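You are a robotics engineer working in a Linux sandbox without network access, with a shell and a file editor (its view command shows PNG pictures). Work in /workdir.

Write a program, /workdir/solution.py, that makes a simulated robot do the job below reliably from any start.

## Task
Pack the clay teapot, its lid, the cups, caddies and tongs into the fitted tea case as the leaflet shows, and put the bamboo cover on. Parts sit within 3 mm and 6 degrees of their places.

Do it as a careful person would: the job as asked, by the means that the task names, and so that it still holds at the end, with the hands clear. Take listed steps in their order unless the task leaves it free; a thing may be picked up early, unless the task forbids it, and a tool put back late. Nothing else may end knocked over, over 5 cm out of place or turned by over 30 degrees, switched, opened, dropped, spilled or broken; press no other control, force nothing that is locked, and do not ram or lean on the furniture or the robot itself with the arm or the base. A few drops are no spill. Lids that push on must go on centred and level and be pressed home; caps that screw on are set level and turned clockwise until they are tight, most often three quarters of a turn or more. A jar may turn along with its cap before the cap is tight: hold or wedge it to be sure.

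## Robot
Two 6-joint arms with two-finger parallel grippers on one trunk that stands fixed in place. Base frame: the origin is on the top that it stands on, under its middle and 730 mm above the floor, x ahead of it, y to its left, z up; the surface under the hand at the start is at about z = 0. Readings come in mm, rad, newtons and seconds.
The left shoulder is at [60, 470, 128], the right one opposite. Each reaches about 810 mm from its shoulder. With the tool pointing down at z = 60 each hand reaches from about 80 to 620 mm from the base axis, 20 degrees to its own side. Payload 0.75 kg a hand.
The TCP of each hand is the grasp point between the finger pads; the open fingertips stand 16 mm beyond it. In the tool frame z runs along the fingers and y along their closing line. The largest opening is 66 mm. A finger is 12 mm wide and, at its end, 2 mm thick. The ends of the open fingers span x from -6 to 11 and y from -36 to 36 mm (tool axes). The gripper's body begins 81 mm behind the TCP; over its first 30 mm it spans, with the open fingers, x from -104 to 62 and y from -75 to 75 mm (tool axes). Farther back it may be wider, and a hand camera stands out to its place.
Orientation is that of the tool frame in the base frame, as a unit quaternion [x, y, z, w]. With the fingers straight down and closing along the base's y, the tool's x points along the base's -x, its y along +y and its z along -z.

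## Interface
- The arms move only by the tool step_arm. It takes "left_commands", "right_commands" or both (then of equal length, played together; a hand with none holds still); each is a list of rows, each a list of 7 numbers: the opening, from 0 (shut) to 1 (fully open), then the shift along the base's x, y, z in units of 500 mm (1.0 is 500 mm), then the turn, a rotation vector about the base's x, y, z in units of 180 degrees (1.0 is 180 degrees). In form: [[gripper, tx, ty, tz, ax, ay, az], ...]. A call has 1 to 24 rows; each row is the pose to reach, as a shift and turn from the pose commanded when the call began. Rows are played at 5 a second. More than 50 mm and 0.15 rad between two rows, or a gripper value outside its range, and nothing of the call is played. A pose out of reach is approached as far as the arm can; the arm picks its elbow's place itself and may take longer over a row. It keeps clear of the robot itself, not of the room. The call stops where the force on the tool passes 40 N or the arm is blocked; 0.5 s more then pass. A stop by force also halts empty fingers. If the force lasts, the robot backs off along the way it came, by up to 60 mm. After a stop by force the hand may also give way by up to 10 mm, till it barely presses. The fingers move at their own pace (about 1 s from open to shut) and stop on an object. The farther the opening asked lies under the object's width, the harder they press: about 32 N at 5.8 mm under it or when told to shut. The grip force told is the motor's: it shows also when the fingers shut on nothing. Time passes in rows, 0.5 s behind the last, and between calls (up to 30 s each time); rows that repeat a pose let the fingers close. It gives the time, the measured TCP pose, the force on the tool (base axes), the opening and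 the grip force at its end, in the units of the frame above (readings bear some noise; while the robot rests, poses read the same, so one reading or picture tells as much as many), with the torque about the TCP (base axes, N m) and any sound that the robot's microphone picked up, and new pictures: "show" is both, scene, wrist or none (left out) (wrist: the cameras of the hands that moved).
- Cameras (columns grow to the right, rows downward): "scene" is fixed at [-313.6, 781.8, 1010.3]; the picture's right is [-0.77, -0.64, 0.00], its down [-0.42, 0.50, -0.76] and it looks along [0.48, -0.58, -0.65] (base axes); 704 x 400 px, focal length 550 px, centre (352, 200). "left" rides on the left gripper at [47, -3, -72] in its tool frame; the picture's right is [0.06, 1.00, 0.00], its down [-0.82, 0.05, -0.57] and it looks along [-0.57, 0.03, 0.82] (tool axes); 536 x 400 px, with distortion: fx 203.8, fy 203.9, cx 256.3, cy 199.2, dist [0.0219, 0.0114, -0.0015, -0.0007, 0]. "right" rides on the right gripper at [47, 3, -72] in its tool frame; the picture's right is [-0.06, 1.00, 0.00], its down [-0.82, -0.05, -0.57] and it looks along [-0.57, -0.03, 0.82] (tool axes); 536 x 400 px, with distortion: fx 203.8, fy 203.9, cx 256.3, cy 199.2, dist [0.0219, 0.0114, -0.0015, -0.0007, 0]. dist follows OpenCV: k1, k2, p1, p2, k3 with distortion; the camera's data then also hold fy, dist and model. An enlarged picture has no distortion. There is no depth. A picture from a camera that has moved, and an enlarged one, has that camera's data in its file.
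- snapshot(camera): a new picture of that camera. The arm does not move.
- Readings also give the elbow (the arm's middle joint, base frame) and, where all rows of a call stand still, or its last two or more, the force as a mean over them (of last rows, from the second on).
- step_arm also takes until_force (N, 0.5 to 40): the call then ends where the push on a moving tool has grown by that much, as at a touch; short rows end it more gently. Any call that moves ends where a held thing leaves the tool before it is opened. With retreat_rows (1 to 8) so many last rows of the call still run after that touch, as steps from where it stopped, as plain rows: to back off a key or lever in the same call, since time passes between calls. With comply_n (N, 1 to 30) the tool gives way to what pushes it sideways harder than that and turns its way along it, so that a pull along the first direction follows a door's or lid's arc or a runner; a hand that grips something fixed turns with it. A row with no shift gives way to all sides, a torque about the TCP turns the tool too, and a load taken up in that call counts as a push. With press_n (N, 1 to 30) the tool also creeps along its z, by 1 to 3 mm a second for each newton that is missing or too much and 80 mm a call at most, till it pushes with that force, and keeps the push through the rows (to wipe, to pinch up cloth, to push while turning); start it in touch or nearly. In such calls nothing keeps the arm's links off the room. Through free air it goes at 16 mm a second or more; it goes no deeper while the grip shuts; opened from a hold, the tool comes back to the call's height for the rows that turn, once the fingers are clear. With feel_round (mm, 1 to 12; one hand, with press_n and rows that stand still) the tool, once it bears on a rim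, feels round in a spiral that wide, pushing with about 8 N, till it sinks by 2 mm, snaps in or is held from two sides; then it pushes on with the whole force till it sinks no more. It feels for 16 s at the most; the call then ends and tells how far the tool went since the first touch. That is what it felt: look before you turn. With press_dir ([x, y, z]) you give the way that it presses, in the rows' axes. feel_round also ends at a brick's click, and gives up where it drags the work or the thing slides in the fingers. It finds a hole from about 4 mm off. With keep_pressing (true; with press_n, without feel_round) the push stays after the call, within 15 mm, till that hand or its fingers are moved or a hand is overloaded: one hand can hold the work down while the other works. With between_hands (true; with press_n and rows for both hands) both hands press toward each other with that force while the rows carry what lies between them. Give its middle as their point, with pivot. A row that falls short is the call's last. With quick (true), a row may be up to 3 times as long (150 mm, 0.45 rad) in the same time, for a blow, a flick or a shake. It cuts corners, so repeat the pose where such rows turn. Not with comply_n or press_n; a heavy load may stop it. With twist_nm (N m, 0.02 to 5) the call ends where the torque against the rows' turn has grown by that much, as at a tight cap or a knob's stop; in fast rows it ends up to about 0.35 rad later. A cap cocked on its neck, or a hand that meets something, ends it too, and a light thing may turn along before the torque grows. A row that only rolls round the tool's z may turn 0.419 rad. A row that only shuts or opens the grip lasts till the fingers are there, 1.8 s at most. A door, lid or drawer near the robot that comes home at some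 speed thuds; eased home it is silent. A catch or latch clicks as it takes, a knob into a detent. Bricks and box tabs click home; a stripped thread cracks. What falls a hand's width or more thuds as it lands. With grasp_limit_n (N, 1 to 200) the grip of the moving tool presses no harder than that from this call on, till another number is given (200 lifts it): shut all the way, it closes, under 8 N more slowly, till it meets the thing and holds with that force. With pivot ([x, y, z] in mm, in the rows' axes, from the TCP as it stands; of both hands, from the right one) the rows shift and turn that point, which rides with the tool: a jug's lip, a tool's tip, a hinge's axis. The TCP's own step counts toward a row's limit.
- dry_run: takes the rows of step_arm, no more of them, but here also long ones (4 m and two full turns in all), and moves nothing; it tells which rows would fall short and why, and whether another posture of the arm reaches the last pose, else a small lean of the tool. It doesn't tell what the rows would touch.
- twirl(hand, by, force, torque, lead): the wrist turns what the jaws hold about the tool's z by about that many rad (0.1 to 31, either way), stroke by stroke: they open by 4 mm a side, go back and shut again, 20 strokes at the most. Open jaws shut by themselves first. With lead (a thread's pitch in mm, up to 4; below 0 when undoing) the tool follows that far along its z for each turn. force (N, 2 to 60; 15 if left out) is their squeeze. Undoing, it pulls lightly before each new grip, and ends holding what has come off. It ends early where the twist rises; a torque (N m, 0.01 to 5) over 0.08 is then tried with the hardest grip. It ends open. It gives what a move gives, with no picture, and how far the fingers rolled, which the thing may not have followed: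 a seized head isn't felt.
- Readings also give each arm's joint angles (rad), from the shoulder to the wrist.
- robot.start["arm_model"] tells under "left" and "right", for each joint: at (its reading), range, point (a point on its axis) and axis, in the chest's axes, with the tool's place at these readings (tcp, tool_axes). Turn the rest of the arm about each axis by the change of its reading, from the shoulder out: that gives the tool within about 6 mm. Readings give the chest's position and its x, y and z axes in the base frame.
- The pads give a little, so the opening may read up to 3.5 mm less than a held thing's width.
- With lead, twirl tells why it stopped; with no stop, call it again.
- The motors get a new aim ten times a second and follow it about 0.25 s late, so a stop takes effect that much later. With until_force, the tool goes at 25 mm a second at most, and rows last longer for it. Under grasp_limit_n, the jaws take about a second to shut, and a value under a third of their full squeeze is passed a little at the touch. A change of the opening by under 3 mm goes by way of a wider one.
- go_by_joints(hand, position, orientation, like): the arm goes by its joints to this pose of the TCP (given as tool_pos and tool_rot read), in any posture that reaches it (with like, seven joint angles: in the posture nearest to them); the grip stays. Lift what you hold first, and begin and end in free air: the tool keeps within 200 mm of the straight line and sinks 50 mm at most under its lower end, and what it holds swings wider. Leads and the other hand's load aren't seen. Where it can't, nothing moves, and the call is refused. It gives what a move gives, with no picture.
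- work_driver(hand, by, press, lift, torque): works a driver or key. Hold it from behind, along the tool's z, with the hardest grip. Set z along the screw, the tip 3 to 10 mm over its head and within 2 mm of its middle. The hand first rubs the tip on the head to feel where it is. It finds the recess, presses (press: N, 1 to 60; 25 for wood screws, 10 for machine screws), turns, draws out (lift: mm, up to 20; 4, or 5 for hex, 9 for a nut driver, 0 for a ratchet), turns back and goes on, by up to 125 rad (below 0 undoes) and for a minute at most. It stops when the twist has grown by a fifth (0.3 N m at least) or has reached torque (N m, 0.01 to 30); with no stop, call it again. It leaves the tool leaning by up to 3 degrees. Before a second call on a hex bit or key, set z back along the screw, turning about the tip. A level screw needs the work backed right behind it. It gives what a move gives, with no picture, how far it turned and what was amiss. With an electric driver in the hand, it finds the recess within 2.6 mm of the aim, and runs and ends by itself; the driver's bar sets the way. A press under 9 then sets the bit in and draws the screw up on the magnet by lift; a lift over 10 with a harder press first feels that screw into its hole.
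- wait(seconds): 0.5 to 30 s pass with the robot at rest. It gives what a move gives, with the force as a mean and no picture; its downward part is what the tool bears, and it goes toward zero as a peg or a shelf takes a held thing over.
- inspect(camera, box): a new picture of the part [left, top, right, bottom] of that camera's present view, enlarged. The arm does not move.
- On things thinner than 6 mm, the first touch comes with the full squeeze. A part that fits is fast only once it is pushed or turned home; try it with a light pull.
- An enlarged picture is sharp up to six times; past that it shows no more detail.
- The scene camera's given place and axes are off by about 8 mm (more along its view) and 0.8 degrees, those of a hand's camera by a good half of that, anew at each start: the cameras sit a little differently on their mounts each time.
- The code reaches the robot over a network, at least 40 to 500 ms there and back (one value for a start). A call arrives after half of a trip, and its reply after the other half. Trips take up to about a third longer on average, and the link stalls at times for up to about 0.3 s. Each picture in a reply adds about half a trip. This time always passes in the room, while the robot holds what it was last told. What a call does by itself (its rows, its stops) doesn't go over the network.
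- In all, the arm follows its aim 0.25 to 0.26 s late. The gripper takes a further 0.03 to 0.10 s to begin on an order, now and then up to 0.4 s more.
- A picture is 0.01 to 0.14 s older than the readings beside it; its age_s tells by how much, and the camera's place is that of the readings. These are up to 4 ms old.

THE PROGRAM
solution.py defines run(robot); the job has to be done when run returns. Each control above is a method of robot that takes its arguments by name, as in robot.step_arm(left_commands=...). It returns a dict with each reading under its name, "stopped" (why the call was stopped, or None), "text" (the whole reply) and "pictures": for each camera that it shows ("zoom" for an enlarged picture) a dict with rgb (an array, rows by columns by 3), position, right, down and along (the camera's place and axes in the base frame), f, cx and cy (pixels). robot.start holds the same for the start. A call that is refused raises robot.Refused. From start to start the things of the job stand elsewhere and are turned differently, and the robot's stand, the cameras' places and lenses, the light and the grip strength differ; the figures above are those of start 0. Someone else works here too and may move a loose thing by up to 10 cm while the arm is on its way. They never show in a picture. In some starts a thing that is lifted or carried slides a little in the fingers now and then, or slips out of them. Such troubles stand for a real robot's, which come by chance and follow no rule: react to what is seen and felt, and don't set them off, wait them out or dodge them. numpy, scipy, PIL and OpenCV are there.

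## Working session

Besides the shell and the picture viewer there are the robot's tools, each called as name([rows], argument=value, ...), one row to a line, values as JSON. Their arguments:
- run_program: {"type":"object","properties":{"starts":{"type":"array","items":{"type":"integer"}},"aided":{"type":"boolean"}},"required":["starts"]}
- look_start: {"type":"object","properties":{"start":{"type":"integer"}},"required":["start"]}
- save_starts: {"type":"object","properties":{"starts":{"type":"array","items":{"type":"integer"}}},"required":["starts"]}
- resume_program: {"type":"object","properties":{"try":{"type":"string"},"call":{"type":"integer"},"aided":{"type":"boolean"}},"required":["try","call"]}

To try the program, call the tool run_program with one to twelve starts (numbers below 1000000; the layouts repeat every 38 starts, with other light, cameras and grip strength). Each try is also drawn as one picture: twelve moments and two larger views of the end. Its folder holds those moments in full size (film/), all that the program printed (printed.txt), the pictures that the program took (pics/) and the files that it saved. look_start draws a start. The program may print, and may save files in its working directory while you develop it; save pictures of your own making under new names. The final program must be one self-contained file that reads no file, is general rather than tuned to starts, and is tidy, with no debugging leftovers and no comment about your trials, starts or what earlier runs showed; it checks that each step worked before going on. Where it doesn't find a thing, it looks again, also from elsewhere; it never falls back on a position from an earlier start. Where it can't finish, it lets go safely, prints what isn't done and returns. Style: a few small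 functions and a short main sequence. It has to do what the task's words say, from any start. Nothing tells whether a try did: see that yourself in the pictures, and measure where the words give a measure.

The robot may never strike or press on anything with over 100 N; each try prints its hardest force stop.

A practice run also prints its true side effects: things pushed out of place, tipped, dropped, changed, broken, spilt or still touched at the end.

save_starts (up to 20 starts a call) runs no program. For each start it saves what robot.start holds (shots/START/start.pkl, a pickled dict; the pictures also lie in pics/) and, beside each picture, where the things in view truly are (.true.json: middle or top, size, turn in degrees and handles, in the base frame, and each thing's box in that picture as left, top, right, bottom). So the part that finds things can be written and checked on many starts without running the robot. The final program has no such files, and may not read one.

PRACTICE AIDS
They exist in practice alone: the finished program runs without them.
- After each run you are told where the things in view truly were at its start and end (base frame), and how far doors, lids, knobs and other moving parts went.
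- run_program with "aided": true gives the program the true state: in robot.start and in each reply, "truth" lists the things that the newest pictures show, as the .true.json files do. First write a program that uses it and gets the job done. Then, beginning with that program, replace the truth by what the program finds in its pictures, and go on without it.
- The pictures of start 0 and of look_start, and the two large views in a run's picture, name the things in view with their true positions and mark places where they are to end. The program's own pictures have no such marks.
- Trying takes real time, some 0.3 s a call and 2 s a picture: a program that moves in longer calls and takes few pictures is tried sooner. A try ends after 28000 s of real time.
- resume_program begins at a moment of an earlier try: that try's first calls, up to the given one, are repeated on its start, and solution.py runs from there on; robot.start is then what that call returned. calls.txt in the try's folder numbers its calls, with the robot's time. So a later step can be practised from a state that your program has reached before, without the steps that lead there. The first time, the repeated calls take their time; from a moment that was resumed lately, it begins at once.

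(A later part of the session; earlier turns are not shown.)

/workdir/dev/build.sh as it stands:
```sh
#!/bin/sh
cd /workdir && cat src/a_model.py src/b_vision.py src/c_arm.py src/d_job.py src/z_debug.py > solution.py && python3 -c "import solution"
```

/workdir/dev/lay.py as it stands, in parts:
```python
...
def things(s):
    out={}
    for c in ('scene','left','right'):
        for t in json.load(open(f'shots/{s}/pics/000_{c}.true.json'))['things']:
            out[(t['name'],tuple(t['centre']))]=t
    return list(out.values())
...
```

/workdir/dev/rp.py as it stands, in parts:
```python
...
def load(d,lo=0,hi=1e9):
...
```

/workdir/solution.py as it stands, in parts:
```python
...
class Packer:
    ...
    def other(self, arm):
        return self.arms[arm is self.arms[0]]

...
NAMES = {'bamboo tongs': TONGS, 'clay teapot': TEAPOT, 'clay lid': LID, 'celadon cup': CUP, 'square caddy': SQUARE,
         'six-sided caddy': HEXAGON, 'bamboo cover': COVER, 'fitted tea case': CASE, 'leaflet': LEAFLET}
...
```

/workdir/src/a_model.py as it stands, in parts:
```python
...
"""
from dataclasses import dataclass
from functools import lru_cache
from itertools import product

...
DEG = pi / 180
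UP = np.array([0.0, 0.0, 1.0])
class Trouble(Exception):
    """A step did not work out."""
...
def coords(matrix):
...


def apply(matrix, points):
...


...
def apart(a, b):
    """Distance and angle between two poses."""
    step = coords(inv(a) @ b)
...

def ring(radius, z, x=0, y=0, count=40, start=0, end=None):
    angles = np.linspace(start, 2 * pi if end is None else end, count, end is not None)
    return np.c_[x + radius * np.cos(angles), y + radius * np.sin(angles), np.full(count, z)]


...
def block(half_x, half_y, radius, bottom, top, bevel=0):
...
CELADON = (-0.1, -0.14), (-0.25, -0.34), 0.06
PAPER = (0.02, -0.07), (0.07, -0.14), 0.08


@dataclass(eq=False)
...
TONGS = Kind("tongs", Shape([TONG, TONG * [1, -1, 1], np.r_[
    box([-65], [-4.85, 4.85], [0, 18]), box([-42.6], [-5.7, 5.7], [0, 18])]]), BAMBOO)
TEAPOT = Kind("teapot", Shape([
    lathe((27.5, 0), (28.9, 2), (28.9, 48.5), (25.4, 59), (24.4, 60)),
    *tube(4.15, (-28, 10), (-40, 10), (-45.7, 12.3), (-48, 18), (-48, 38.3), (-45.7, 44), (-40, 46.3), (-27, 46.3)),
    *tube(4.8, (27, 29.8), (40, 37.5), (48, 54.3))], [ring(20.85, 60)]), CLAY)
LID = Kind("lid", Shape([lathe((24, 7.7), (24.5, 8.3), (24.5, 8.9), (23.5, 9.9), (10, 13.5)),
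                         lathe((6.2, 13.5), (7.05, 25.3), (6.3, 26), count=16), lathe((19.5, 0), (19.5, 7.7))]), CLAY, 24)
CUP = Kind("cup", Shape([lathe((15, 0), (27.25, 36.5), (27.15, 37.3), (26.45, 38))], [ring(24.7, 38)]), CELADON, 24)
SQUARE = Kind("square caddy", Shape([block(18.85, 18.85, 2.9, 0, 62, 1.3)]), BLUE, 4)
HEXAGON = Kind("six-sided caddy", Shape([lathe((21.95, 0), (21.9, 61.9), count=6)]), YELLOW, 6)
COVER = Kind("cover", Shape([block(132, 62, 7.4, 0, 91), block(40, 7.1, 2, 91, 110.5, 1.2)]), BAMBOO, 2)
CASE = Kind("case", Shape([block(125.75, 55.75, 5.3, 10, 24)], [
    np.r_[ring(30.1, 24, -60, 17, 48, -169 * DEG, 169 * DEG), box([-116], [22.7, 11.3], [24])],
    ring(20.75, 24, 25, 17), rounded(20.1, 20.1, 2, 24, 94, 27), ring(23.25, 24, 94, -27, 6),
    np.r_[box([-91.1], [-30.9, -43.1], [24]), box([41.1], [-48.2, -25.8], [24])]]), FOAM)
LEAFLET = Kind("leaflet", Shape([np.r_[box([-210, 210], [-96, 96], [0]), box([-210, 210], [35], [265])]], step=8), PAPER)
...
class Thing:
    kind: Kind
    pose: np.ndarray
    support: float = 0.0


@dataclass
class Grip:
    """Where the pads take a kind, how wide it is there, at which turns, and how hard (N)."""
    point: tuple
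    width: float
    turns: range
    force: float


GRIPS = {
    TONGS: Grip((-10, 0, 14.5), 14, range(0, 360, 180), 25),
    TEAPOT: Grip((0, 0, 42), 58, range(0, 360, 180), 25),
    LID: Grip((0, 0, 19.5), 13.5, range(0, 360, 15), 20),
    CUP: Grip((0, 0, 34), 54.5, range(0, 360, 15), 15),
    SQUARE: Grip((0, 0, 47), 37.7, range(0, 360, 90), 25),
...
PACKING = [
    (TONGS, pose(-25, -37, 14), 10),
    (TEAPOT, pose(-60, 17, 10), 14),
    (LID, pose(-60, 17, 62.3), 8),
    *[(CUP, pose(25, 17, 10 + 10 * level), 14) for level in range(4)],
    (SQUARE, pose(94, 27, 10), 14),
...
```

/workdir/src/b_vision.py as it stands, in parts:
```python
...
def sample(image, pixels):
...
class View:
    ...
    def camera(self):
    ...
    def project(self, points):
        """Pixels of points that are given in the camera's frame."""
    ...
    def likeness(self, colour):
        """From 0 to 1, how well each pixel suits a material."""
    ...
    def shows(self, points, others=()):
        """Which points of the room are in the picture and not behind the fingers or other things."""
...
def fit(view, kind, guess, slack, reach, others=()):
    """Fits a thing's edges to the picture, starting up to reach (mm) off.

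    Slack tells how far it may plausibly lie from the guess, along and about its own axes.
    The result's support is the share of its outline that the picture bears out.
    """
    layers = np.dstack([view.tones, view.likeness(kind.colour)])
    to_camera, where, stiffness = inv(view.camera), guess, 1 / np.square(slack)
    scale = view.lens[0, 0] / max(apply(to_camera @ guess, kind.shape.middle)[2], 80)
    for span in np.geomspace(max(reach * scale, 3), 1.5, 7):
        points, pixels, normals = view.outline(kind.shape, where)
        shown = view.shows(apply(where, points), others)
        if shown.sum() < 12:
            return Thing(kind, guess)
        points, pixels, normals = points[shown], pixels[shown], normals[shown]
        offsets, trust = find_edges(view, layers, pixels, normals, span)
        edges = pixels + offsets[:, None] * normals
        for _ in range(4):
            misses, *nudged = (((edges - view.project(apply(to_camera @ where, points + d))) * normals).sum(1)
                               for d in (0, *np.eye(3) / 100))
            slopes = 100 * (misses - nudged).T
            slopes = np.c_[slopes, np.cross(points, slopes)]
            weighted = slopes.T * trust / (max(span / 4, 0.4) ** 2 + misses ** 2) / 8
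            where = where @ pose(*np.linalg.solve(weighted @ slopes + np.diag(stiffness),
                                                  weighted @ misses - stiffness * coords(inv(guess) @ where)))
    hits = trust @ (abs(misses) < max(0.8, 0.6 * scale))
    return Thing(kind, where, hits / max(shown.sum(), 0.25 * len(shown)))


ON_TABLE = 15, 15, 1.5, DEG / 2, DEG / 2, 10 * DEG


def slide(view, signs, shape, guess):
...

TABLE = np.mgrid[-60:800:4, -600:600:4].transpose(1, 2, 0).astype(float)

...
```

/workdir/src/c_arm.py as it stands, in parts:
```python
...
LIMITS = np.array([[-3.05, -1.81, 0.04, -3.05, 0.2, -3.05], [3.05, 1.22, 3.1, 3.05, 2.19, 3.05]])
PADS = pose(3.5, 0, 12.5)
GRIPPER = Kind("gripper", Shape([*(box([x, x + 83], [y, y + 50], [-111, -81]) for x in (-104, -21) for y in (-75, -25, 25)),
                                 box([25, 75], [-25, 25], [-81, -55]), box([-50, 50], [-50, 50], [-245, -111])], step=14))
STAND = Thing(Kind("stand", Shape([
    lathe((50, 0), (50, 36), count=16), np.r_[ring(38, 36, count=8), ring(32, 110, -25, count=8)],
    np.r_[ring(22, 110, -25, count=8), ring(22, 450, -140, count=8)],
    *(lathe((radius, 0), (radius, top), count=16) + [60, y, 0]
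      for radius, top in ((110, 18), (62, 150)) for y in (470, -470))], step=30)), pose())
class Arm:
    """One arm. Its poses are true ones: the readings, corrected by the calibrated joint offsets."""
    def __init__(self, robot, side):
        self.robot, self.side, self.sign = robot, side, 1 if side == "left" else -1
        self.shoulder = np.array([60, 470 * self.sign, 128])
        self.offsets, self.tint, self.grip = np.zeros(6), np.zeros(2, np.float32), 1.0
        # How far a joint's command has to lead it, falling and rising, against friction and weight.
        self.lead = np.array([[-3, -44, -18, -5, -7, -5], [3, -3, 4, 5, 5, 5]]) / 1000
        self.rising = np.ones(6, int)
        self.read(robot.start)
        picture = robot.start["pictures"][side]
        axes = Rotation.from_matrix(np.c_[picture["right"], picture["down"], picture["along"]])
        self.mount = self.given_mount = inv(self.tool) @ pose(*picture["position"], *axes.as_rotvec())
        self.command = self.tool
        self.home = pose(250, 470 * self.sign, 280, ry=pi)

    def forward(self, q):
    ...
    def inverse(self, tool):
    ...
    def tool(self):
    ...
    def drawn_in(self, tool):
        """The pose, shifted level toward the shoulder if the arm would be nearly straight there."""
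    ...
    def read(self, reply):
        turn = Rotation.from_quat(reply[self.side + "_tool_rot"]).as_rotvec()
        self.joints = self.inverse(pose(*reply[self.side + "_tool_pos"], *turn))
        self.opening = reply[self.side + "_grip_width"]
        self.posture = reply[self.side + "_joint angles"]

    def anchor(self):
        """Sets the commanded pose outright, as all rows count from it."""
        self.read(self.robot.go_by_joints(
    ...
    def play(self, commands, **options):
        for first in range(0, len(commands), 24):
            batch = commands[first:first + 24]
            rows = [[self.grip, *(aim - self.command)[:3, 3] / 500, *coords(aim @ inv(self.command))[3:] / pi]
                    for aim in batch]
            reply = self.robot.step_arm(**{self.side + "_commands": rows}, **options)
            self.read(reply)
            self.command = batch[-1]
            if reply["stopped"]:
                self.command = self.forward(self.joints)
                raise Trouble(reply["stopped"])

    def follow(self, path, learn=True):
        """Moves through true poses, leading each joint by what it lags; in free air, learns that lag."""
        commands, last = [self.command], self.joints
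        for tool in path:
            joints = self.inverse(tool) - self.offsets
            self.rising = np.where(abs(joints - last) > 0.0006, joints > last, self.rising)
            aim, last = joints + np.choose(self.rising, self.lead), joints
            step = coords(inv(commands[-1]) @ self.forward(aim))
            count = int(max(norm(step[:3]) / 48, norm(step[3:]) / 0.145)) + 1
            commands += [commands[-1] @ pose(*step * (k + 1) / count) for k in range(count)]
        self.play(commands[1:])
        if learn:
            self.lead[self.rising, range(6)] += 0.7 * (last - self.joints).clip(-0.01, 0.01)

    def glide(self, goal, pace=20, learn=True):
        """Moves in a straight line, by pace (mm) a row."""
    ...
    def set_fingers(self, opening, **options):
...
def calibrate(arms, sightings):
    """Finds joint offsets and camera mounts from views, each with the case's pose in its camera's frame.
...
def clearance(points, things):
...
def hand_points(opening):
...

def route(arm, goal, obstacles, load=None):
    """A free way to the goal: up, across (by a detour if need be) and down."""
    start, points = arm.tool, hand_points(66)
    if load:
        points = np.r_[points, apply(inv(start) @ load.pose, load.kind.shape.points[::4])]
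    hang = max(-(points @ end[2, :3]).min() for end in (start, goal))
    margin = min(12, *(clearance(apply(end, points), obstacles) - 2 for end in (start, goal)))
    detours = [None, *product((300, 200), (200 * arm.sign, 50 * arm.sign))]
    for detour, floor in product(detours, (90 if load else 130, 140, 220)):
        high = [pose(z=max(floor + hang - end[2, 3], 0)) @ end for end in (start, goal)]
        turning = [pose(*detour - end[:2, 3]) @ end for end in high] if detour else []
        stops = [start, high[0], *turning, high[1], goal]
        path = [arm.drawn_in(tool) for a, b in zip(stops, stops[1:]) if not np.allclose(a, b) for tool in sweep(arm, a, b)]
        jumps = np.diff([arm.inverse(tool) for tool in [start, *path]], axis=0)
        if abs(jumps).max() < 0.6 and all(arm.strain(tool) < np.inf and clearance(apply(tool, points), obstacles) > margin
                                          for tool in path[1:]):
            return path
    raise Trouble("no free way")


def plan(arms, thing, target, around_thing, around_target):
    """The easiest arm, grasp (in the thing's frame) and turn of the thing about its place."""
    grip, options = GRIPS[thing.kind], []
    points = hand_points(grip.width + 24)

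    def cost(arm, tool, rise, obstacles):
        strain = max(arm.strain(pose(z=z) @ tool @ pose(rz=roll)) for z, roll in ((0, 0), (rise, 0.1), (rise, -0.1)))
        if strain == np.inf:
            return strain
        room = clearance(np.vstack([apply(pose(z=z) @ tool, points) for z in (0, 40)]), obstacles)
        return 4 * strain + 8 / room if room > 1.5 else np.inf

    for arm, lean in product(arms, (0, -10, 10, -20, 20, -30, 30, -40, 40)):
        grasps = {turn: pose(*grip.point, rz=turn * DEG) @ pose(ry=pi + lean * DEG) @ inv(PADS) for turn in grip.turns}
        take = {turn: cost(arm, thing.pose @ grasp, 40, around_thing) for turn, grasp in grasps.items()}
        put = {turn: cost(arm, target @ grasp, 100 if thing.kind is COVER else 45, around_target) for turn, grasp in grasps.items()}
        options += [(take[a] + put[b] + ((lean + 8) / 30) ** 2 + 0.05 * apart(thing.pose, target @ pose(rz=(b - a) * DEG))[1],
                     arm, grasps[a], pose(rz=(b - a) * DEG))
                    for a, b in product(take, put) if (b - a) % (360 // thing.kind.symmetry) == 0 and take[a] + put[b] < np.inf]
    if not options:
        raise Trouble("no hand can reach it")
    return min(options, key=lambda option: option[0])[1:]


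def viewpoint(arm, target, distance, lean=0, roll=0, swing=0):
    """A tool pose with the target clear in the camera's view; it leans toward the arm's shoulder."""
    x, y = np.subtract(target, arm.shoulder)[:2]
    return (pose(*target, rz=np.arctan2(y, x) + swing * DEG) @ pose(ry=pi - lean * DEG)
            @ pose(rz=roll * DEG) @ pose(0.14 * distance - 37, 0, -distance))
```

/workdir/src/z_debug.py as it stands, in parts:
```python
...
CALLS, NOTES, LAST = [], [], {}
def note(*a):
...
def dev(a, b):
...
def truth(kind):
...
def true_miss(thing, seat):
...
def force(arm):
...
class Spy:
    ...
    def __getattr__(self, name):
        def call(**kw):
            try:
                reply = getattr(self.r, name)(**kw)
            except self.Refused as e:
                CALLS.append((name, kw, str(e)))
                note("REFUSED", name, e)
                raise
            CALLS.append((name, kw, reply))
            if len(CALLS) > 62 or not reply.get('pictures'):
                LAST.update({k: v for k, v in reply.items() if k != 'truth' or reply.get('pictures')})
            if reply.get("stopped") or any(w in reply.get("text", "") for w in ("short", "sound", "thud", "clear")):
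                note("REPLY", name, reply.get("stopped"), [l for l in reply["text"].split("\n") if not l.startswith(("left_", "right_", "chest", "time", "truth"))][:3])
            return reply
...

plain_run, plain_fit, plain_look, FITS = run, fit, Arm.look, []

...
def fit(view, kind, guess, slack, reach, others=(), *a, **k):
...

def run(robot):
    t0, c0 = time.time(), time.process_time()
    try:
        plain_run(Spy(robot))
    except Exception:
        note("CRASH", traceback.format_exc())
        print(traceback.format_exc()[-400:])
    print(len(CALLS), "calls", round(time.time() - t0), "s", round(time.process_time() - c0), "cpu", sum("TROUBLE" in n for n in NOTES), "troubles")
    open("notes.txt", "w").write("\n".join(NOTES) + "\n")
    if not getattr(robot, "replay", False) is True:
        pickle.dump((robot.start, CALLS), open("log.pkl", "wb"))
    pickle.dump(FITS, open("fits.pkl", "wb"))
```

```bash
cd /workdir && mkdir -p old && cp -r src old/src_009 && python3 - <<'E'
import re
def sub(f,a,b):
    s=open(f).read();assert s.count(a)==1,(f,a,s.count(a));open(f,'w').write(s.replace(a,b))
A,B,C='src/a_model.py','src/b_vision.py','src/c_arm.py'
sub(A,'''def ring(radius''','''def level(matrix):
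    """The nearest pose that stands upright on the table."""
    return pose(*matrix[:2, 3], rz=np.arctan2(matrix[1, 0], matrix[0, 0]))


def ring(radius''')
sub(A,'PAPER = (0.02, -0.07), (0.07, -0.14), 0.08\n','PAPER = (0.02, -0.07), (0.07, -0.14), 0.08\nCLOTH = (-0.17, 0.0), (-0.27, -0.04), 0.09\n')
sub(A,'block(132, 62, 7.4, 0, 91), block(40, 7.1, 2, 91, 110.5, 1.2)','block(132, 62, 7.4, 0, 91.5), block(43, 7.3, 2, 91.5, 110.5, 1.2)')
sub(A,'''    support: float = 0.0

''','''    support: float = 0.0

    @property
    def middle(self):
        return apply(self.pose, self.kind.shape.middle)

    @property
    def points(self):
        return apply(self.pose, self.kind.shape.points[::4])

''')
sub(A,'Grip((-10, 0, 14.5), 14,','Grip((-22, 0, 14.5), 15,')
sub(A,'pose(-25, -37, 14), 10','pose(-25, -37, 16), 8')
sub(A,'62.3), 8','63), 8')
sub(A,'10 + 10 * level), 14) for level in','z), 14) for z in')
sub(A,'14) for z in range(4)','14) for z in (10, 22, 34, 46)')
sub(B,'hits / max(shown.sum(), 0.25 * len(shown)))','hits / max(shown.sum(), min(len(shown) / 4, 60)))')
s=open(B).read();s=s[:s.index('TABLE = np.mgrid')]
s=s.replace('''ON_TABLE = 15, 15, 1.5, DEG / 2, DEG / 2, 10 * DEG

''','''def measure(view, thing, slack, others=()):
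    """The best fit of a thing that is about where it is expected; the nearer of two alike."""
    fits = {reach: fit(view, thing.kind, thing.pose, slack, reach, others) for reach in (2, 5, 10)}
    return fits[max(fits, key=lambda reach: fits[reach].support - reach / 300)]

''')
s=s.replace('''seeing

''','''seeing

# How far a thing may lie from where it is expected, along and about its own axes.
UNCALIBRATED = 30, 30, 30, 6 * DEG, 6 * DEG, 12 * DEG
ON_TABLE = 15, 15, 1.5, DEG / 2, DEG / 2, 10 * DEG
NEARBY = 3, 3, 1.5, DEG / 2, DEG / 2, DEG
IN_HAND = 3, 3, 2, 3 * DEG, 3 * DEG, 5 * DEG


''')
s+='''TABLE = np.mgrid[-120:800:4, -600:600:4].transpose(1, 2, 0).astype(float)


def spots(views, kind, count, known=()):
    """The places on the table where the views best agree on a patch of the kind's colour."""
    plane = np.insert(TABLE, 2, kind.shape.middle[2], axis=-1)
    total, weights = 0, 1e-9
    for view in views:
        local = apply(inv(view.camera), plane)
        shown = view.shows(plane[::2, ::2].reshape(-1, 3), known).reshape(len(plane) // 2, -1)
        weight = np.kron(shown, np.ones((2, 2))) / (local ** 2).sum(-1)
        total, weights = total + weight * sample(view.likeness(kind.colour), view.project(local)), weights + weight
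    blur = kind.shape.size[:2].mean() / 14
    patches = (cv2.GaussianBlur(total / weights, (0, 0), blur)
               - 0.7 * cv2.GaussianBlur(total / weights, (0, 0), 2 * blur))
    peaks = (patches == cv2.dilate(patches, np.ones((11, 11)))) & (patches > 0.01)
    return TABLE[peaks][np.argsort(-patches[peaks])[:count]]


def search(views, kind, known):
    """The likeliest thing of a kind on the table, apart from the known things."""
    found = [Thing(kind, pose())]
    for spot in spots(views, kind, 6, known):
        points = Thing(kind, pose(*spot)).points
        worth = {view: view.shows(points, known).mean() ** 3 / norm(view.camera[:3, 3] - points[0]) ** 2 for view in views}
        best = sorted(views, key=worth.get)[-3:]
        for thing in (recognise(view, kind, spot, known) for view in best[-2:]):
            if clearance(thing.points, known) > -6:
                supports = [fit(view, kind, thing.pose, NEARBY, 5, known).support for view in best]
                found.append(Thing(kind, thing.pose, np.average(supports, weights=[worth[view] + 1e-12 for view in best])))
    return max(found, key=lambda thing: thing.support)
'''
open(B,'w').write(s)
sub(C,'[[-3, -44, -18, -5, -7, -5], [3, -3, 4, 5, 5, 5]]','[[-2.5, -42, -15, -2, -5, -3], [2, -4, 0, 2, 3, 2]]')
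sub(C,'+= 0.7 *','+= 0.4 *')
sub(C,'''        self.rising = np.ones(6, int)
''','''        self.rising = np.ones(6, int)
        self.load, self.hold = None, None
''')
sub(C,'''        self.posture = reply[self.side + "_joint angles"]
''','''        self.posture = reply[self.side + "_joint angles"]
        if self.load:
            self.load.pose = self.tool @ self.hold
''')
sub(C,'''            self.command = batch[-1]
            if reply["stopped"]:
                self.command = self.forward(self.joints)
                raise''','''            self.command = self.forward(self.joints) if reply["stopped"] else batch[-1]
            if self.load and not -6 < self.opening - GRIPS[self.load.kind].width < 3:
                self.load = None
                raise Trouble("the fingers do not hold it")
            if reply["stopped"]:
                raise''')
sub(C,'def route(arm, goal, obstacles, load=None):','def route(arm, goal, obstacles):')
sub(C,'''    if load:
        points = np.r_[points, apply(inv(start) @ load.pose, load.kind.shape.points[::4])]''','''    if arm.load:
        points = np.r_[points, apply(inv(start), arm.load.points)]''')
sub(C,'90 if load else','90 if arm.load else')
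s=open(C).read();s=s[:s.index('def plan(')]+'''def effort(arm, tool, kind, rise, obstacles):
    """How awkward it is to take or leave a thing with this tool pose: infinite where it can't be done."""
    ends = pose(z=rise) @ tool @ pose(rz=0.1), tool @ pose(z=-STANDOFF, rz=-0.1)
    strain = max(arm.strain(stop) for stop in (tool, *ends))
    if strain == np.inf:
        return strain
    hand = hand_points(GRIPS[kind].width + 24)
    points = np.vstack([apply(stop, hand) for stop in (tool, pose(z=rise) @ tool, tool @ pose(z=-STANDOFF))])
    room = min(clearance(points, obstacles), 4 * points[:, 2].min())
    return 4 * strain + 8 / room if room > 1.5 else np.inf


def plan(arms, thing, target, obstacles):
    """The easiest way to bring a thing to a target: its cost, the arm, the tool's pose in the
    thing's frame, and the turn of the thing about the target, as far as its symmetry allows."""
    kind, grip, options = thing.kind, GRIPS[thing.kind], [(np.inf, None, None, None)]
    near_thing, near_target = ([other for other in obstacles if norm((other.pose - place)[:2, 3]) > 8 and other.kind is not CASE]
                               for place in (thing.pose, target))
    for arm, lean in product(arms, range(-40, 41, 10)):
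        grasps = {turn: pose(rz=turn * DEG) @ pose(*grip.point, ry=pi + lean * DEG) @ inv(PADS) for turn in grip.turns}
        take = {turn: effort(arm, thing.pose @ grasp, kind, 40, near_thing if thing.pose[2, 3] > 8 else obstacles)
                for turn, grasp in grasps.items()}
        put = {turn: effort(arm, target @ grasp, kind, 100 if kind is COVER else 50, near_target) for turn, grasp in grasps.items()}
        options += [(take[a] + put[b] + ((lean + 8) / 30) ** 2 + 0.05 * apart(thing.pose, target @ pose(rz=(b - a) * DEG))[1],
                     arm, grasps[a], pose(rz=(b - a) * DEG))
                    for a, b in product(take, put) if (b - a) % (360 // kind.symmetry) == 0 and take[a] + put[b] < np.inf]
    return min(options, key=lambda option: option[0])


'''+s[s.index('def viewpoint('):]
s=s.replace('PADS = pose(3.5, 0, 12.5)\n','PADS, STANDOFF = pose(3.5, 0, 12.5), 65\n')
open(C,'w').write(s)
E
cat > src/d_job.py <<'E'


# ---------------------------------------------------------------- the job

# Where the left hand looks over the table (x, y, turn, tilt), and how it looks at the case (lean, roll, swing).
SURVEY = (340, 420, -50, 0), (340, 150, 25, 0), (270, 150, 25, 15), (270, 150, -50, 15), (60, 150, -50, 15), (130, 350, 0, 15)
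AROUND = (30, 0, 0), (10, 75, 0), (25, 150, 40), (10, 30, 0), (30, -40, -40), (10, -100, 0), (25, -155, 0)


class Packer:
    def __init__(self, robot):
        self.arms = Arm(robot, "left"), Arm(robot, "right")
        self.case, self.things, self.packed = None, [STAND], {}

    def others(self, *but):
        return [thing for thing in self.things if thing not in but]

    def partner(self, arm):
        return self.arms[arm is self.arms[0]]

    def travel(self, arm, goal):
        arm.follow(route(arm, goal, [*self.others(arm.load), Thing(GRIPPER, self.partner(arm).tool)]))

    def park(self, arm):
        if apart(arm.tool, arm.home)[0] > 80:
            self.travel(arm, arm.home)

    def look_from(self, arm, stops):
        """A list with the view from the first of these poses that the arm gets to."""
        for stop in stops:
            if arm.strain(stop) < 0.2 and clearance(apply(stop, hand_points(66)), self.things) > 20:
                with suppress(Trouble):
                    self.travel(arm, stop)
                    return [arm.look()]
        return []

    def survey(self):
        views = []
        for arm, (x, y, turn, tilt) in product(self.arms, SURVEY):
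            self.park(self.partner(arm))
            views += self.look_from(arm, [pose(x, y * arm.sign, 280, rz=turn * arm.sign * DEG) @ pose(ry=pi + tilt * DEG)])
        return views

    def circle(self, arm, target, distance, angles):
        self.park(self.partner(arm))
        for lean, roll, swing in angles:
            yield from self.look_from(arm, [viewpoint(arm, target, distance, lean + more, roll, swing) for more in (0, 10, 20)])

    def find(self, views, kind):
        thing = search(views, kind, self.things)
        self.things.append(thing)
        if thing.support < 0.4:
            self.relocate(thing)

    def relocate(self, thing):
        """Looks for a thing about its last known place, and then all over the table."""
        arm = min(self.arms, key=lambda arm: norm(arm.shoulder - thing.middle))
        for look in (lambda: self.circle(arm, thing.middle * [1, 1, 0], 230, AROUND[::3]), self.survey):
            found = search(list(look()), thing.kind, self.others(thing))
            if found.support > 0.4:
                thing.pose = found.pose
                return
        raise Trouble(f"the {thing.kind.name} cannot be found")

    def prepare(self):
        """Calibrates the arms on the case and finds all things."""
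        for arm in self.arms:
            arm.anchor()
        views, sightings = self.survey(), []
        for arm in self.arms:
            arm.tint = colour_cast([view for view in views if view.arm is arm])
        for view in views:
            sightings += sight_case(view)
        self.case = Thing(CASE, calibrate(self.arms, sightings)[0])
        self.things = [STAND, self.case]
        for kind in (LEAFLET, COVER):
            self.find(views, kind)
        for arm in self.arms[::-1]:
            for view in self.circle(arm, self.case.middle, 160, AROUND):
                views.append(view)
                sightings += sight_case(view)
                self.case.pose, misses = calibrate(self.arms, sightings)
        self.case.pose, misses = calibrate(self.arms, list(compress(sightings, misses < 12)))
        if sum(misses < 8) < 12:
            raise Trouble("the views of the case do not agree")
        self.things = [STAND, self.case]
        for kind in (LEAFLET, COVER, TEAPOT, LID, CUP, CUP, CUP, CUP, HEXAGON, SQUARE, TONGS):
            self.find(views, kind)

    def see(self, view, thing, slack, expected=None):
        """Updates a thing's pose from a view."""
        guess = thing if expected is None else Thing(thing.kind, expected)
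        seen = measure(view, guess, slack, [other for other in self.others(thing) if not holds(other, guess)])
        if seen.support < 0.22:
            raise Trouble(f"the {thing.kind.name} is not where it should be")
        thing.pose = seen.pose

    def see_case(self, view):
        self.see(view, self.case, NEARBY, level(self.case.pose))
        for thing, place in self.packed.items():
            thing.pose = self.case.pose @ place

    def take(self, arm, thing, grasp):
        grip = GRIPS[thing.kind]
        self.park(self.partner(arm))
        self.travel(arm, thing.pose @ grasp @ pose(z=-STANDOFF))
        for distance, opening in ((40, 66), (10, grip.width + 24), (0, grip.width + 24)):
            self.see(arm.look(), thing, ON_TABLE)
            arm.grip, goal = min(opening / 66, 1), thing.pose @ grasp @ pose(z=-distance)
            arm.glide(goal, 4 + distance)
            if apart(arm.tool, goal)[0] > 8:
                raise Trouble("the fingers are blocked")
        arm.set_fingers(0, grasp_limit_n=grip.force)
        arm.load, arm.hold = thing, inv(arm.tool) @ thing.pose
        arm.glide(pose(z=40) @ arm.tool, 15)

    def watch_case(self, arm):
        """Sets an arm to look at the case across a corner."""
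        stops = [viewpoint(arm, apply(self.case.pose, 45 * UP), 300, 50, 0, swing) for swing in range(-40, 41, 10)]
        views = self.look_from(arm, sorted(stops, key=lambda stop: abs(abs(stop[:3, 1] @ self.case.pose[:3, 0]) - 0.75)))
        if not views:
            raise Trouble("the case cannot be watched")
        self.see_case(views[0])

    def line_up(self, arm, eye, seat, heights):
        """Brings the load down over its seat, measuring both on the way."""
        for height in heights:
            view = eye.look()
            self.see(view, arm.load, IN_HAND)
            arm.hold = inv(arm.tool) @ arm.load.pose
            if eye is arm:
                self.see_case(view)
            arm.glide(pose(z=height) @ self.case.pose @ seat @ inv(arm.hold), 12)

    def insert(self, arm, eye, seat, depth):
        self.travel(arm, pose(z=50 if eye is arm else 100) @ self.case.pose @ seat @ inv(arm.hold))
        for _ in range(3):
            self.line_up(arm, eye, seat, depth + np.array([18, 8, 4] if eye is arm else [70, 20, 8, 4]))
            if lower(arm, self.case.pose @ seat, depth) < depth / 2:
                return release(arm)
            arm.glide(pose(z=25) @ arm.tool)
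        raise Trouble("it does not go in")

    def check(self, view, thing, seat, tolerance):
        if thing.kind is not COVER:
            self.see_case(view)
        self.see(view, thing, IN_HAND)
        target = Thing(thing.kind, self.case.pose @ seat)
        shift, turn = thing.middle - target.middle, coords(inv(target.pose) @ thing.pose)[3:]
        if norm(shift * [1, 1, 0.6]) > tolerance or norm(turn[:2 if thing.kind.symmetry > 6 else 3]) > 2 * tolerance * DEG:
            raise Trouble("it does not sit right")
        self.packed[thing] = inv(self.case.pose) @ thing.pose

    def set_down(self, arm, place):
        self.travel(arm, pose(z=30) @ place @ inv(arm.hold))
        lower(arm, place, 8)
        release(arm)

    def back_off(self, place):
        """Sets down what is still held, and brings both hands into free air."""
        for arm in self.arms:
            if arm.load:
                with suppress(Trouble):
                    self.set_down(arm, place)
            if arm.tool[2, 3] < 150 or arm.grip < 1:
                arm.load = None
                arm.set_fingers(66)
                arm.glide(arm.drawn_in(pose(z=50) @ arm.tool), learn=False)
                arm.anchor()

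    def pack(self, kind, seat, depth):
        thing = min((thing for thing in self.others(*self.packed) if thing.kind is kind),
                    key=lambda thing: norm(thing.middle - self.case.middle))
        below = [place for place in self.packed.values() if norm((place - seat)[:2, 3]) < 8]
        aim = pose(*(below[-1] - seat)[:2, 3] / 2) @ seat if below else seat
        for tolerance in np.linspace(2, 3, 6):
            if thing.pose[2, 3] < 8:
                origin = level(thing.pose)
            cost, arm, grasp, turn = plan(self.arms, thing, self.case.pose @ seat, self.others(thing))
            if cost == np.inf:
                raise Trouble(f"no hand can reach the {kind.name}")
            eye = self.partner(arm) if kind is COVER else arm
            try:
                self.take(arm, thing, grasp)
                if eye is not arm:
                    self.watch_case(eye)
                self.insert(arm, eye, aim @ turn, depth)
                return self.check(eye.look(), thing, seat @ turn, tolerance)
            except Trouble as trouble:
                print(f"{kind.name}: {trouble}")
                self.back_off(origin)
                if "sit right" not in str(trouble):
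                    self.relocate(thing)
        raise Trouble(f"the {kind.name} cannot be packed")


def holds(holder, thing):
    """Whether a thing sits in or over the hollow of another."""
    return holder.kind is CASE or norm((holder.pose - thing.pose)[:2, 3]) < 8 and thing.kind is not CASE


def colour_cast(views):
    """How far a camera's colours are off, told by the table cloth."""
    chroma = np.vstack([view.chroma[(view.tones[..., 0] > 35) & (view.chroma[..., 0] < -0.08)] for view in views])
    return np.float32(np.median(chroma, axis=0) - np.mean(CLOTH[:2], axis=0))


def sight_case(view):
    """A list with the view and the case's pose in its camera's frame, if the case shows well."""
    cases = [recognise(view, CASE, spot, slack=UNCALIBRATED) for spot in spots([view], CASE, 1)]
    return [(view, inv(view.camera) @ case.pose) for case in cases if case.support > 0.6 and view.shows(case.points).mean() > 0.4]


def lower(arm, target, start):
    """Lowers the load in short steps until it is at the target or stuck. Gives the height left."""
    for height in np.linspace(start, 0, start // 3 + 2):
        arm.glide(pose(z=height) @ target @ inv(arm.hold))
        left = (arm.load.pose - target)[2, 3]
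        if left > height + 6:
            break
    return left


def release(arm):
    opening, arm.load = arm.opening + 14, None
    arm.set_fingers(opening)
    arm.glide(arm.tool @ pose(z=-STANDOFF), 15)
    arm.set_fingers(66)


def run(robot):
    packer = Packer(robot)
    try:
        packer.prepare()
        for kind, seat, depth in PACKING:
            packer.pack(kind, seat, depth)
    except (Trouble, robot.Refused) as trouble:
        print(f"Stopped, as {trouble}. Not in place:", ", ".join(kind.name for kind, *_ in PACKING[len(packer.packed):]))
    for arm in packer.arms:
        with suppress(Trouble, robot.Refused):
            packer.park(arm)
E
sed -i 's/^from dataclasses/from contextlib import suppress\nfrom dataclasses/; s/from itertools import product/from itertools import compress, product/' src/a_model.py
python3 - <<'E'
s=open('/workdir/src/z_debug.py').read()
s=s[:s.index('plain_run, plain_fit')]+'''plain_run, FITS, STATE = run, [], {}


def wrap(owner, name, before=None, after=None):
    plain = owner[name] if isinstance(owner, dict) else getattr(owner, name)

    def wrapped(*a, **k):
        if before:
            before(*a, **k)
        result = plain(*a, **k)
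        if after:
            try:
                after(result, *a, **k)
            except Exception:
                note("debug failed", name, traceback.format_exc()[-200:])
        return result
    owner.update({name: wrapped}) if isinstance(owner, dict) else setattr(owner, name, wrapped)


def callers():
    return [f.name for f in traceback.extract_stack()[-14:-3] if f.name != "wrapped"]


def after_measure(result, view, thing, slack, others=()):
    by, p = callers(), STATE["p"]
    FITS.append(dict(i=getattr(view, 'i', 0), kind=thing.kind.name, guess=thing.pose, slack=slack, others=[(t.kind.name, t.pose) for t in others],
                     pose=result.pose, support=result.support, offsets=view.arm.offsets, mount=view.arm.mount, tint=view.arm.tint, by=by,
                     seat=STATE.get("seat"), case=p.case.pose))
    more = []
    if thing.kind is not CASE and ("insert" in by or "check" in by):
        more = "miss", dev(p.case.pose @ STATE["seat"], result.pose), true_miss(result, STATE["seat"])
    note("CHECK" if "check" in by and more else " see", thing.kind.name, result.support, dev(thing.pose, result.pose), *more)


def after_search(result, views, kind, known, *a, **k):
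    true = sorted((t for t in truth(kind) if all(o.kind is not kind or norm(o.middle - t.middle) > 15 for o in known)), key=lambda t: norm(t.middle - result.middle))
    note("FOUND", kind.name, result.support, result.middle.round(), dev(true[0].pose, result.pose) if true else "")
    if true and HELP and (norm(true[0].middle - result.middle) > 15 + 20 * (kind in (LEAFLET, COVER)) or result.support < 0.41):
        note("HELPED", kind.name, true[0].middle, "tilt", true[0].support)
        if true[0].support < 10:
            result.pose, result.support = true[0].pose, 1


HELP = True
G = globals()
wrap(Packer, "__init__", lambda p, r: STATE.update(p=p))
wrap(Packer, "insert", lambda p, arm, eye, seat, *a: STATE.update(seat=seat))
wrap(Packer, "check", lambda p, view, thing, seat, *a: STATE.update(seat=seat))
wrap(Arm, "look", after=lambda view, arm: setattr(view, "i", len(CALLS)))
wrap(Arm, "glide", after=lambda r, arm, goal, *a, **k: note("  glide", callers()[-1], goal[2, 3], dev(goal, arm.tool), force(arm)))
wrap(Arm, "set_fingers", after=lambda r, arm, opening, **k: opening or note("  shut", arm.opening))
wrap(Trouble, "__init__", lambda e, text: note("TROUBLE", text, callers()[-4:]))
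wrap(G, "measure", after=after_measure)
wrap(G, "search", after=after_search)
wrap(G, "calibrate", after=lambda r, arms, s: (NOTES and "misses" in NOTES[-1] and len(CALLS) > int(NOTES[-1].split()[0]) and NOTES.pop(), note("misses", r[1].round(1), coords(r[0])[[0, 1, 5]])))
wrap(G, "plan", after=lambda r, arms, thing, target, *a: note("PLAN", thing.kind.name, r[0], *(
    (r[1].side, "lean", np.arcsin(r[2][2, 0]) / DEG, r[1].inverse(thing.pose @ r[2]), r[1].inverse(target @ r[3] @ r[2])) if r[1] else ())))


'''+s[s.index('def run(robot)'):]
s=s.replace('''            if len(CALLS) > 62 or not reply.get('pictures'):
                LAST.update({k: v for k, v in reply.items() if k != 'truth' or reply.get('pictures')})''','''            LAST.update({k: v for k, v in reply.items() if k != 'truth' or reply.get('pictures')})''')
open('/workdir/src/z_debug.py','w').write(s)
E
dev/build.sh; python3 - <<'E'
import pickle
st,C=pickle.load(open('/workdir/runs/009_start22/log.pkl','rb'))
print([len(c[2].get('truth') or []) for c in C if c[0]=='snapshot'])
E
```

```text
[11, 12, 11, 11, 11, 11, 12, 12, 12, 12, 11, 11, 12, 12, 12, 12, 12, 12, 12, 12, 12, 12, 12, 12, 12, 12, 11, 11, 12, 12, 12, 12, 12, 12, 11, 11, 12, 12, 12, 12, 12, 12, 12, 11, 11, 12, 12, 12, 12, 12, 12, 12, 12, 12, 12, 12, 12, 12, 12, 12, 12, 12, 12, 12, 12, 12, 12, 12, 12, 12, 12, 12, 12, 12, 11, 11, 11, 11, 11, 11, 12, 12, 12, 12, 12, 12, 12, 12, 12, 12, 12, 12, 12, 12, 12, 12, 12, 12, 12, 12, 12, 12, 12, 12, 12, 12, 12, 12, 12, 12, 12, 12, 12, 12, 12, 12, 12, 12, 12, 12, 11, 11, 11, 12, 12, 12, 12, 12, 12, 12]
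```

```bash
cd /workdir && cat > dev/t5.py <<'E'
import sys,pickle,time;sys.path[:0]=['/workdir','/workdir/dev']
from solution import *
import lay
class R: pass
for s in map(int,sys.argv[1:]) if sys.argv[1:] else range(38):
    r=R();r.start=pickle.load(open(f'shots/{s}/start.pkl','rb'));LAST['truth']=lay.things(s)
    p=Packer(r);p.things+=[t for k in NAMES.values() for t in truth(k)];p.case=[t for t in p.things if t.kind is CASE][0];out=[];t0=time.time()
    for a in p.arms:
        a.follow=lambda path,a=a:setattr(a,'joints',a.inverse(path[-1]));a.look=lambda:1
    n=[len(p.survey())]+[len(list(p.circle(a,p.case.middle,160,AROUND))) for a in p.arms]
    if n!=[12,7,7]:out.append(str(n))
    for kind,seat,depth in PACKING:
        thing=min((t for t in p.others(*p.packed) if t.kind is kind),key=lambda t:norm(t.middle-p.case.middle));target=p.case.pose@seat
        try:
            c,arm,g,turn=plan(p.arms,thing,target,p.others(thing))
            if not arm:raise Trouble('none')
            A,B=thing.pose@g,target@turn@g
            if c>2.3:out.append('%s %s%+.0f c%.1f'%(kind.name[:4],arm.side[0],np.arcsin(g[2,0])/DEG,c))
            p.park(p.partner(arm));p.travel(arm,A@pose(z=-STANDOFF));arm.follow([pose(z=40)@A]);thing.pose=pose(z=40)@thing.pose;arm.load=thing
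            if kind is COVER:p.see_case=lambda v:0;p.watch_case(p.partner(arm))
            p.travel(arm,pose(z=100 if kind is COVER else 50)@B);arm.follow([B@pose(z=-STANDOFF)]);arm.load=None
        except Trouble as e:out.append(kind.name.upper()+':'+str(e))
        thing.pose=target;p.packed[thing]=seat
    for a in p.arms:
        try:a.load=None;p.park(a)
        except Trouble:out.append('NOPARK')
    if out:print(s,*out,round(time.time()-t0),flush=True)
E
(OMP_NUM_THREADS=1 python3 dev/t5.py $(seq 0 18) > /tmp/a.txt 2>&1 &  OMP_NUM_THREADS=1 python3 dev/t5.py $(seq 19 37) > /tmp/b.txt 2>&1; wait); cat /tmp/a.txt /tmp/b.txt
```

```text
12 TONGS:none 9
15 six- r-20 c2.9 9
17 tong r-10 c2.3 cove l-40 c2.8 9
20 six- r+20 c3.6 9
23 cove l-40 c3.5 9
27 tong r-10 c2.8 9
28 [12, 6, 7] 12
37 cove l-40 c2.4 7
```

```bash
cd /workdir && python3 - <<'E'
import sys,pickle,time;sys.path[:0]=['/workdir','/workdir/dev']
from solution import *
import lay
class R: pass
for s,kind in ((12,TONGS),(24,TONGS),(20,HEXAGON)):
    r=R();r.start=pickle.load(open(f'shots/{s}/start.pkl','rb'));LAST['truth']=lay.things(s)
    p=Packer(r);p.things+=[t for k in NAMES.values() for t in truth(k)];p.case=[t for t in p.things if t.kind is CASE][0]
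    t=[t for t in p.things if t.kind is kind][0];seat=[x[1] for x in PACKING if x[0] is kind][0]
    print(s,coords(t.pose),coords(p.case.pose),coords(truth(LEAFLET)[0].pose))
    if kind is not TONGS:continue
    for arm in p.arms:
      for turn in(0,180):
        G=[pose(rz=turn * DEG) @ pose(*GRIPS[kind].point, ry=pi + lean * DEG) @ inv(PADS) for lean in range(-50,51,10)]
        print(arm.side,turn,np.array([effort(arm,t.pose@g,kind,40,p.others(t)) for g in G]),np.array([effort(arm,p.case.pose@seat@g,kind,50,p.others(t,p.case)) for g in G]))
E
```

```text
12 [453.    -7.     0.     0.     0.     0.86] [318.   -16.     0.     0.     0.    -1.55] [ 635.   -211.      0.     -0.     -0.     -1.61]
left 0 [inf inf inf inf inf inf inf inf inf inf inf] [3.48 0.55 0.32 0.32 0.32 0.34 0.89  inf  inf  inf  inf]
left 180 [inf inf inf inf inf inf inf inf inf inf inf] [ inf  inf  inf  inf  inf 0.69 0.32 0.32 0.47 1.91  inf]
right 0 [ inf  inf 0.61 0.45 0.98  inf  inf  inf  inf  inf  inf] [ inf  inf  inf  inf  inf 1.08 0.39 0.32 0.35 0.48 0.46]
right 180 [inf inf inf inf inf inf inf inf inf inf inf] [0.32 0.32 0.32 0.32 0.32 0.43 1.42  inf  inf  inf  inf]
24 [ 483.   -152.      0.      0.      0.     -1.26] [297.    38.     0.    -0.    -0.    -1.62] [ 638.   -126.      0.      0.      0.     -1.54]
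left 0 [inf inf inf inf inf inf inf inf inf inf inf] [0.67 0.42 0.32 0.32 0.32 0.32 0.32 0.48 1.27  inf  inf]
left 180 [inf inf inf inf inf inf inf inf inf inf inf] [ inf  inf  inf 1.3  0.44 0.32 0.32 0.32 0.81 0.66 0.93]
right 0 [inf inf inf inf inf inf inf inf inf inf inf] [ inf  inf  inf  inf  inf  inf 1.26 0.44 0.32 0.32 0.32]
right 180 [ inf  inf  inf  inf 1.15 2.52  inf  inf  inf  inf  inf] [0.32 0.32 0.32 0.32 0.47 1.51  inf  inf  inf  inf  inf]
20 [ 331.   -301.      0.      0.      0.     -0.73] [324.   -20.     0.     0.     0.     1.64] [ 631.   -203.      0.     -0.     -0.     -1.64]
```

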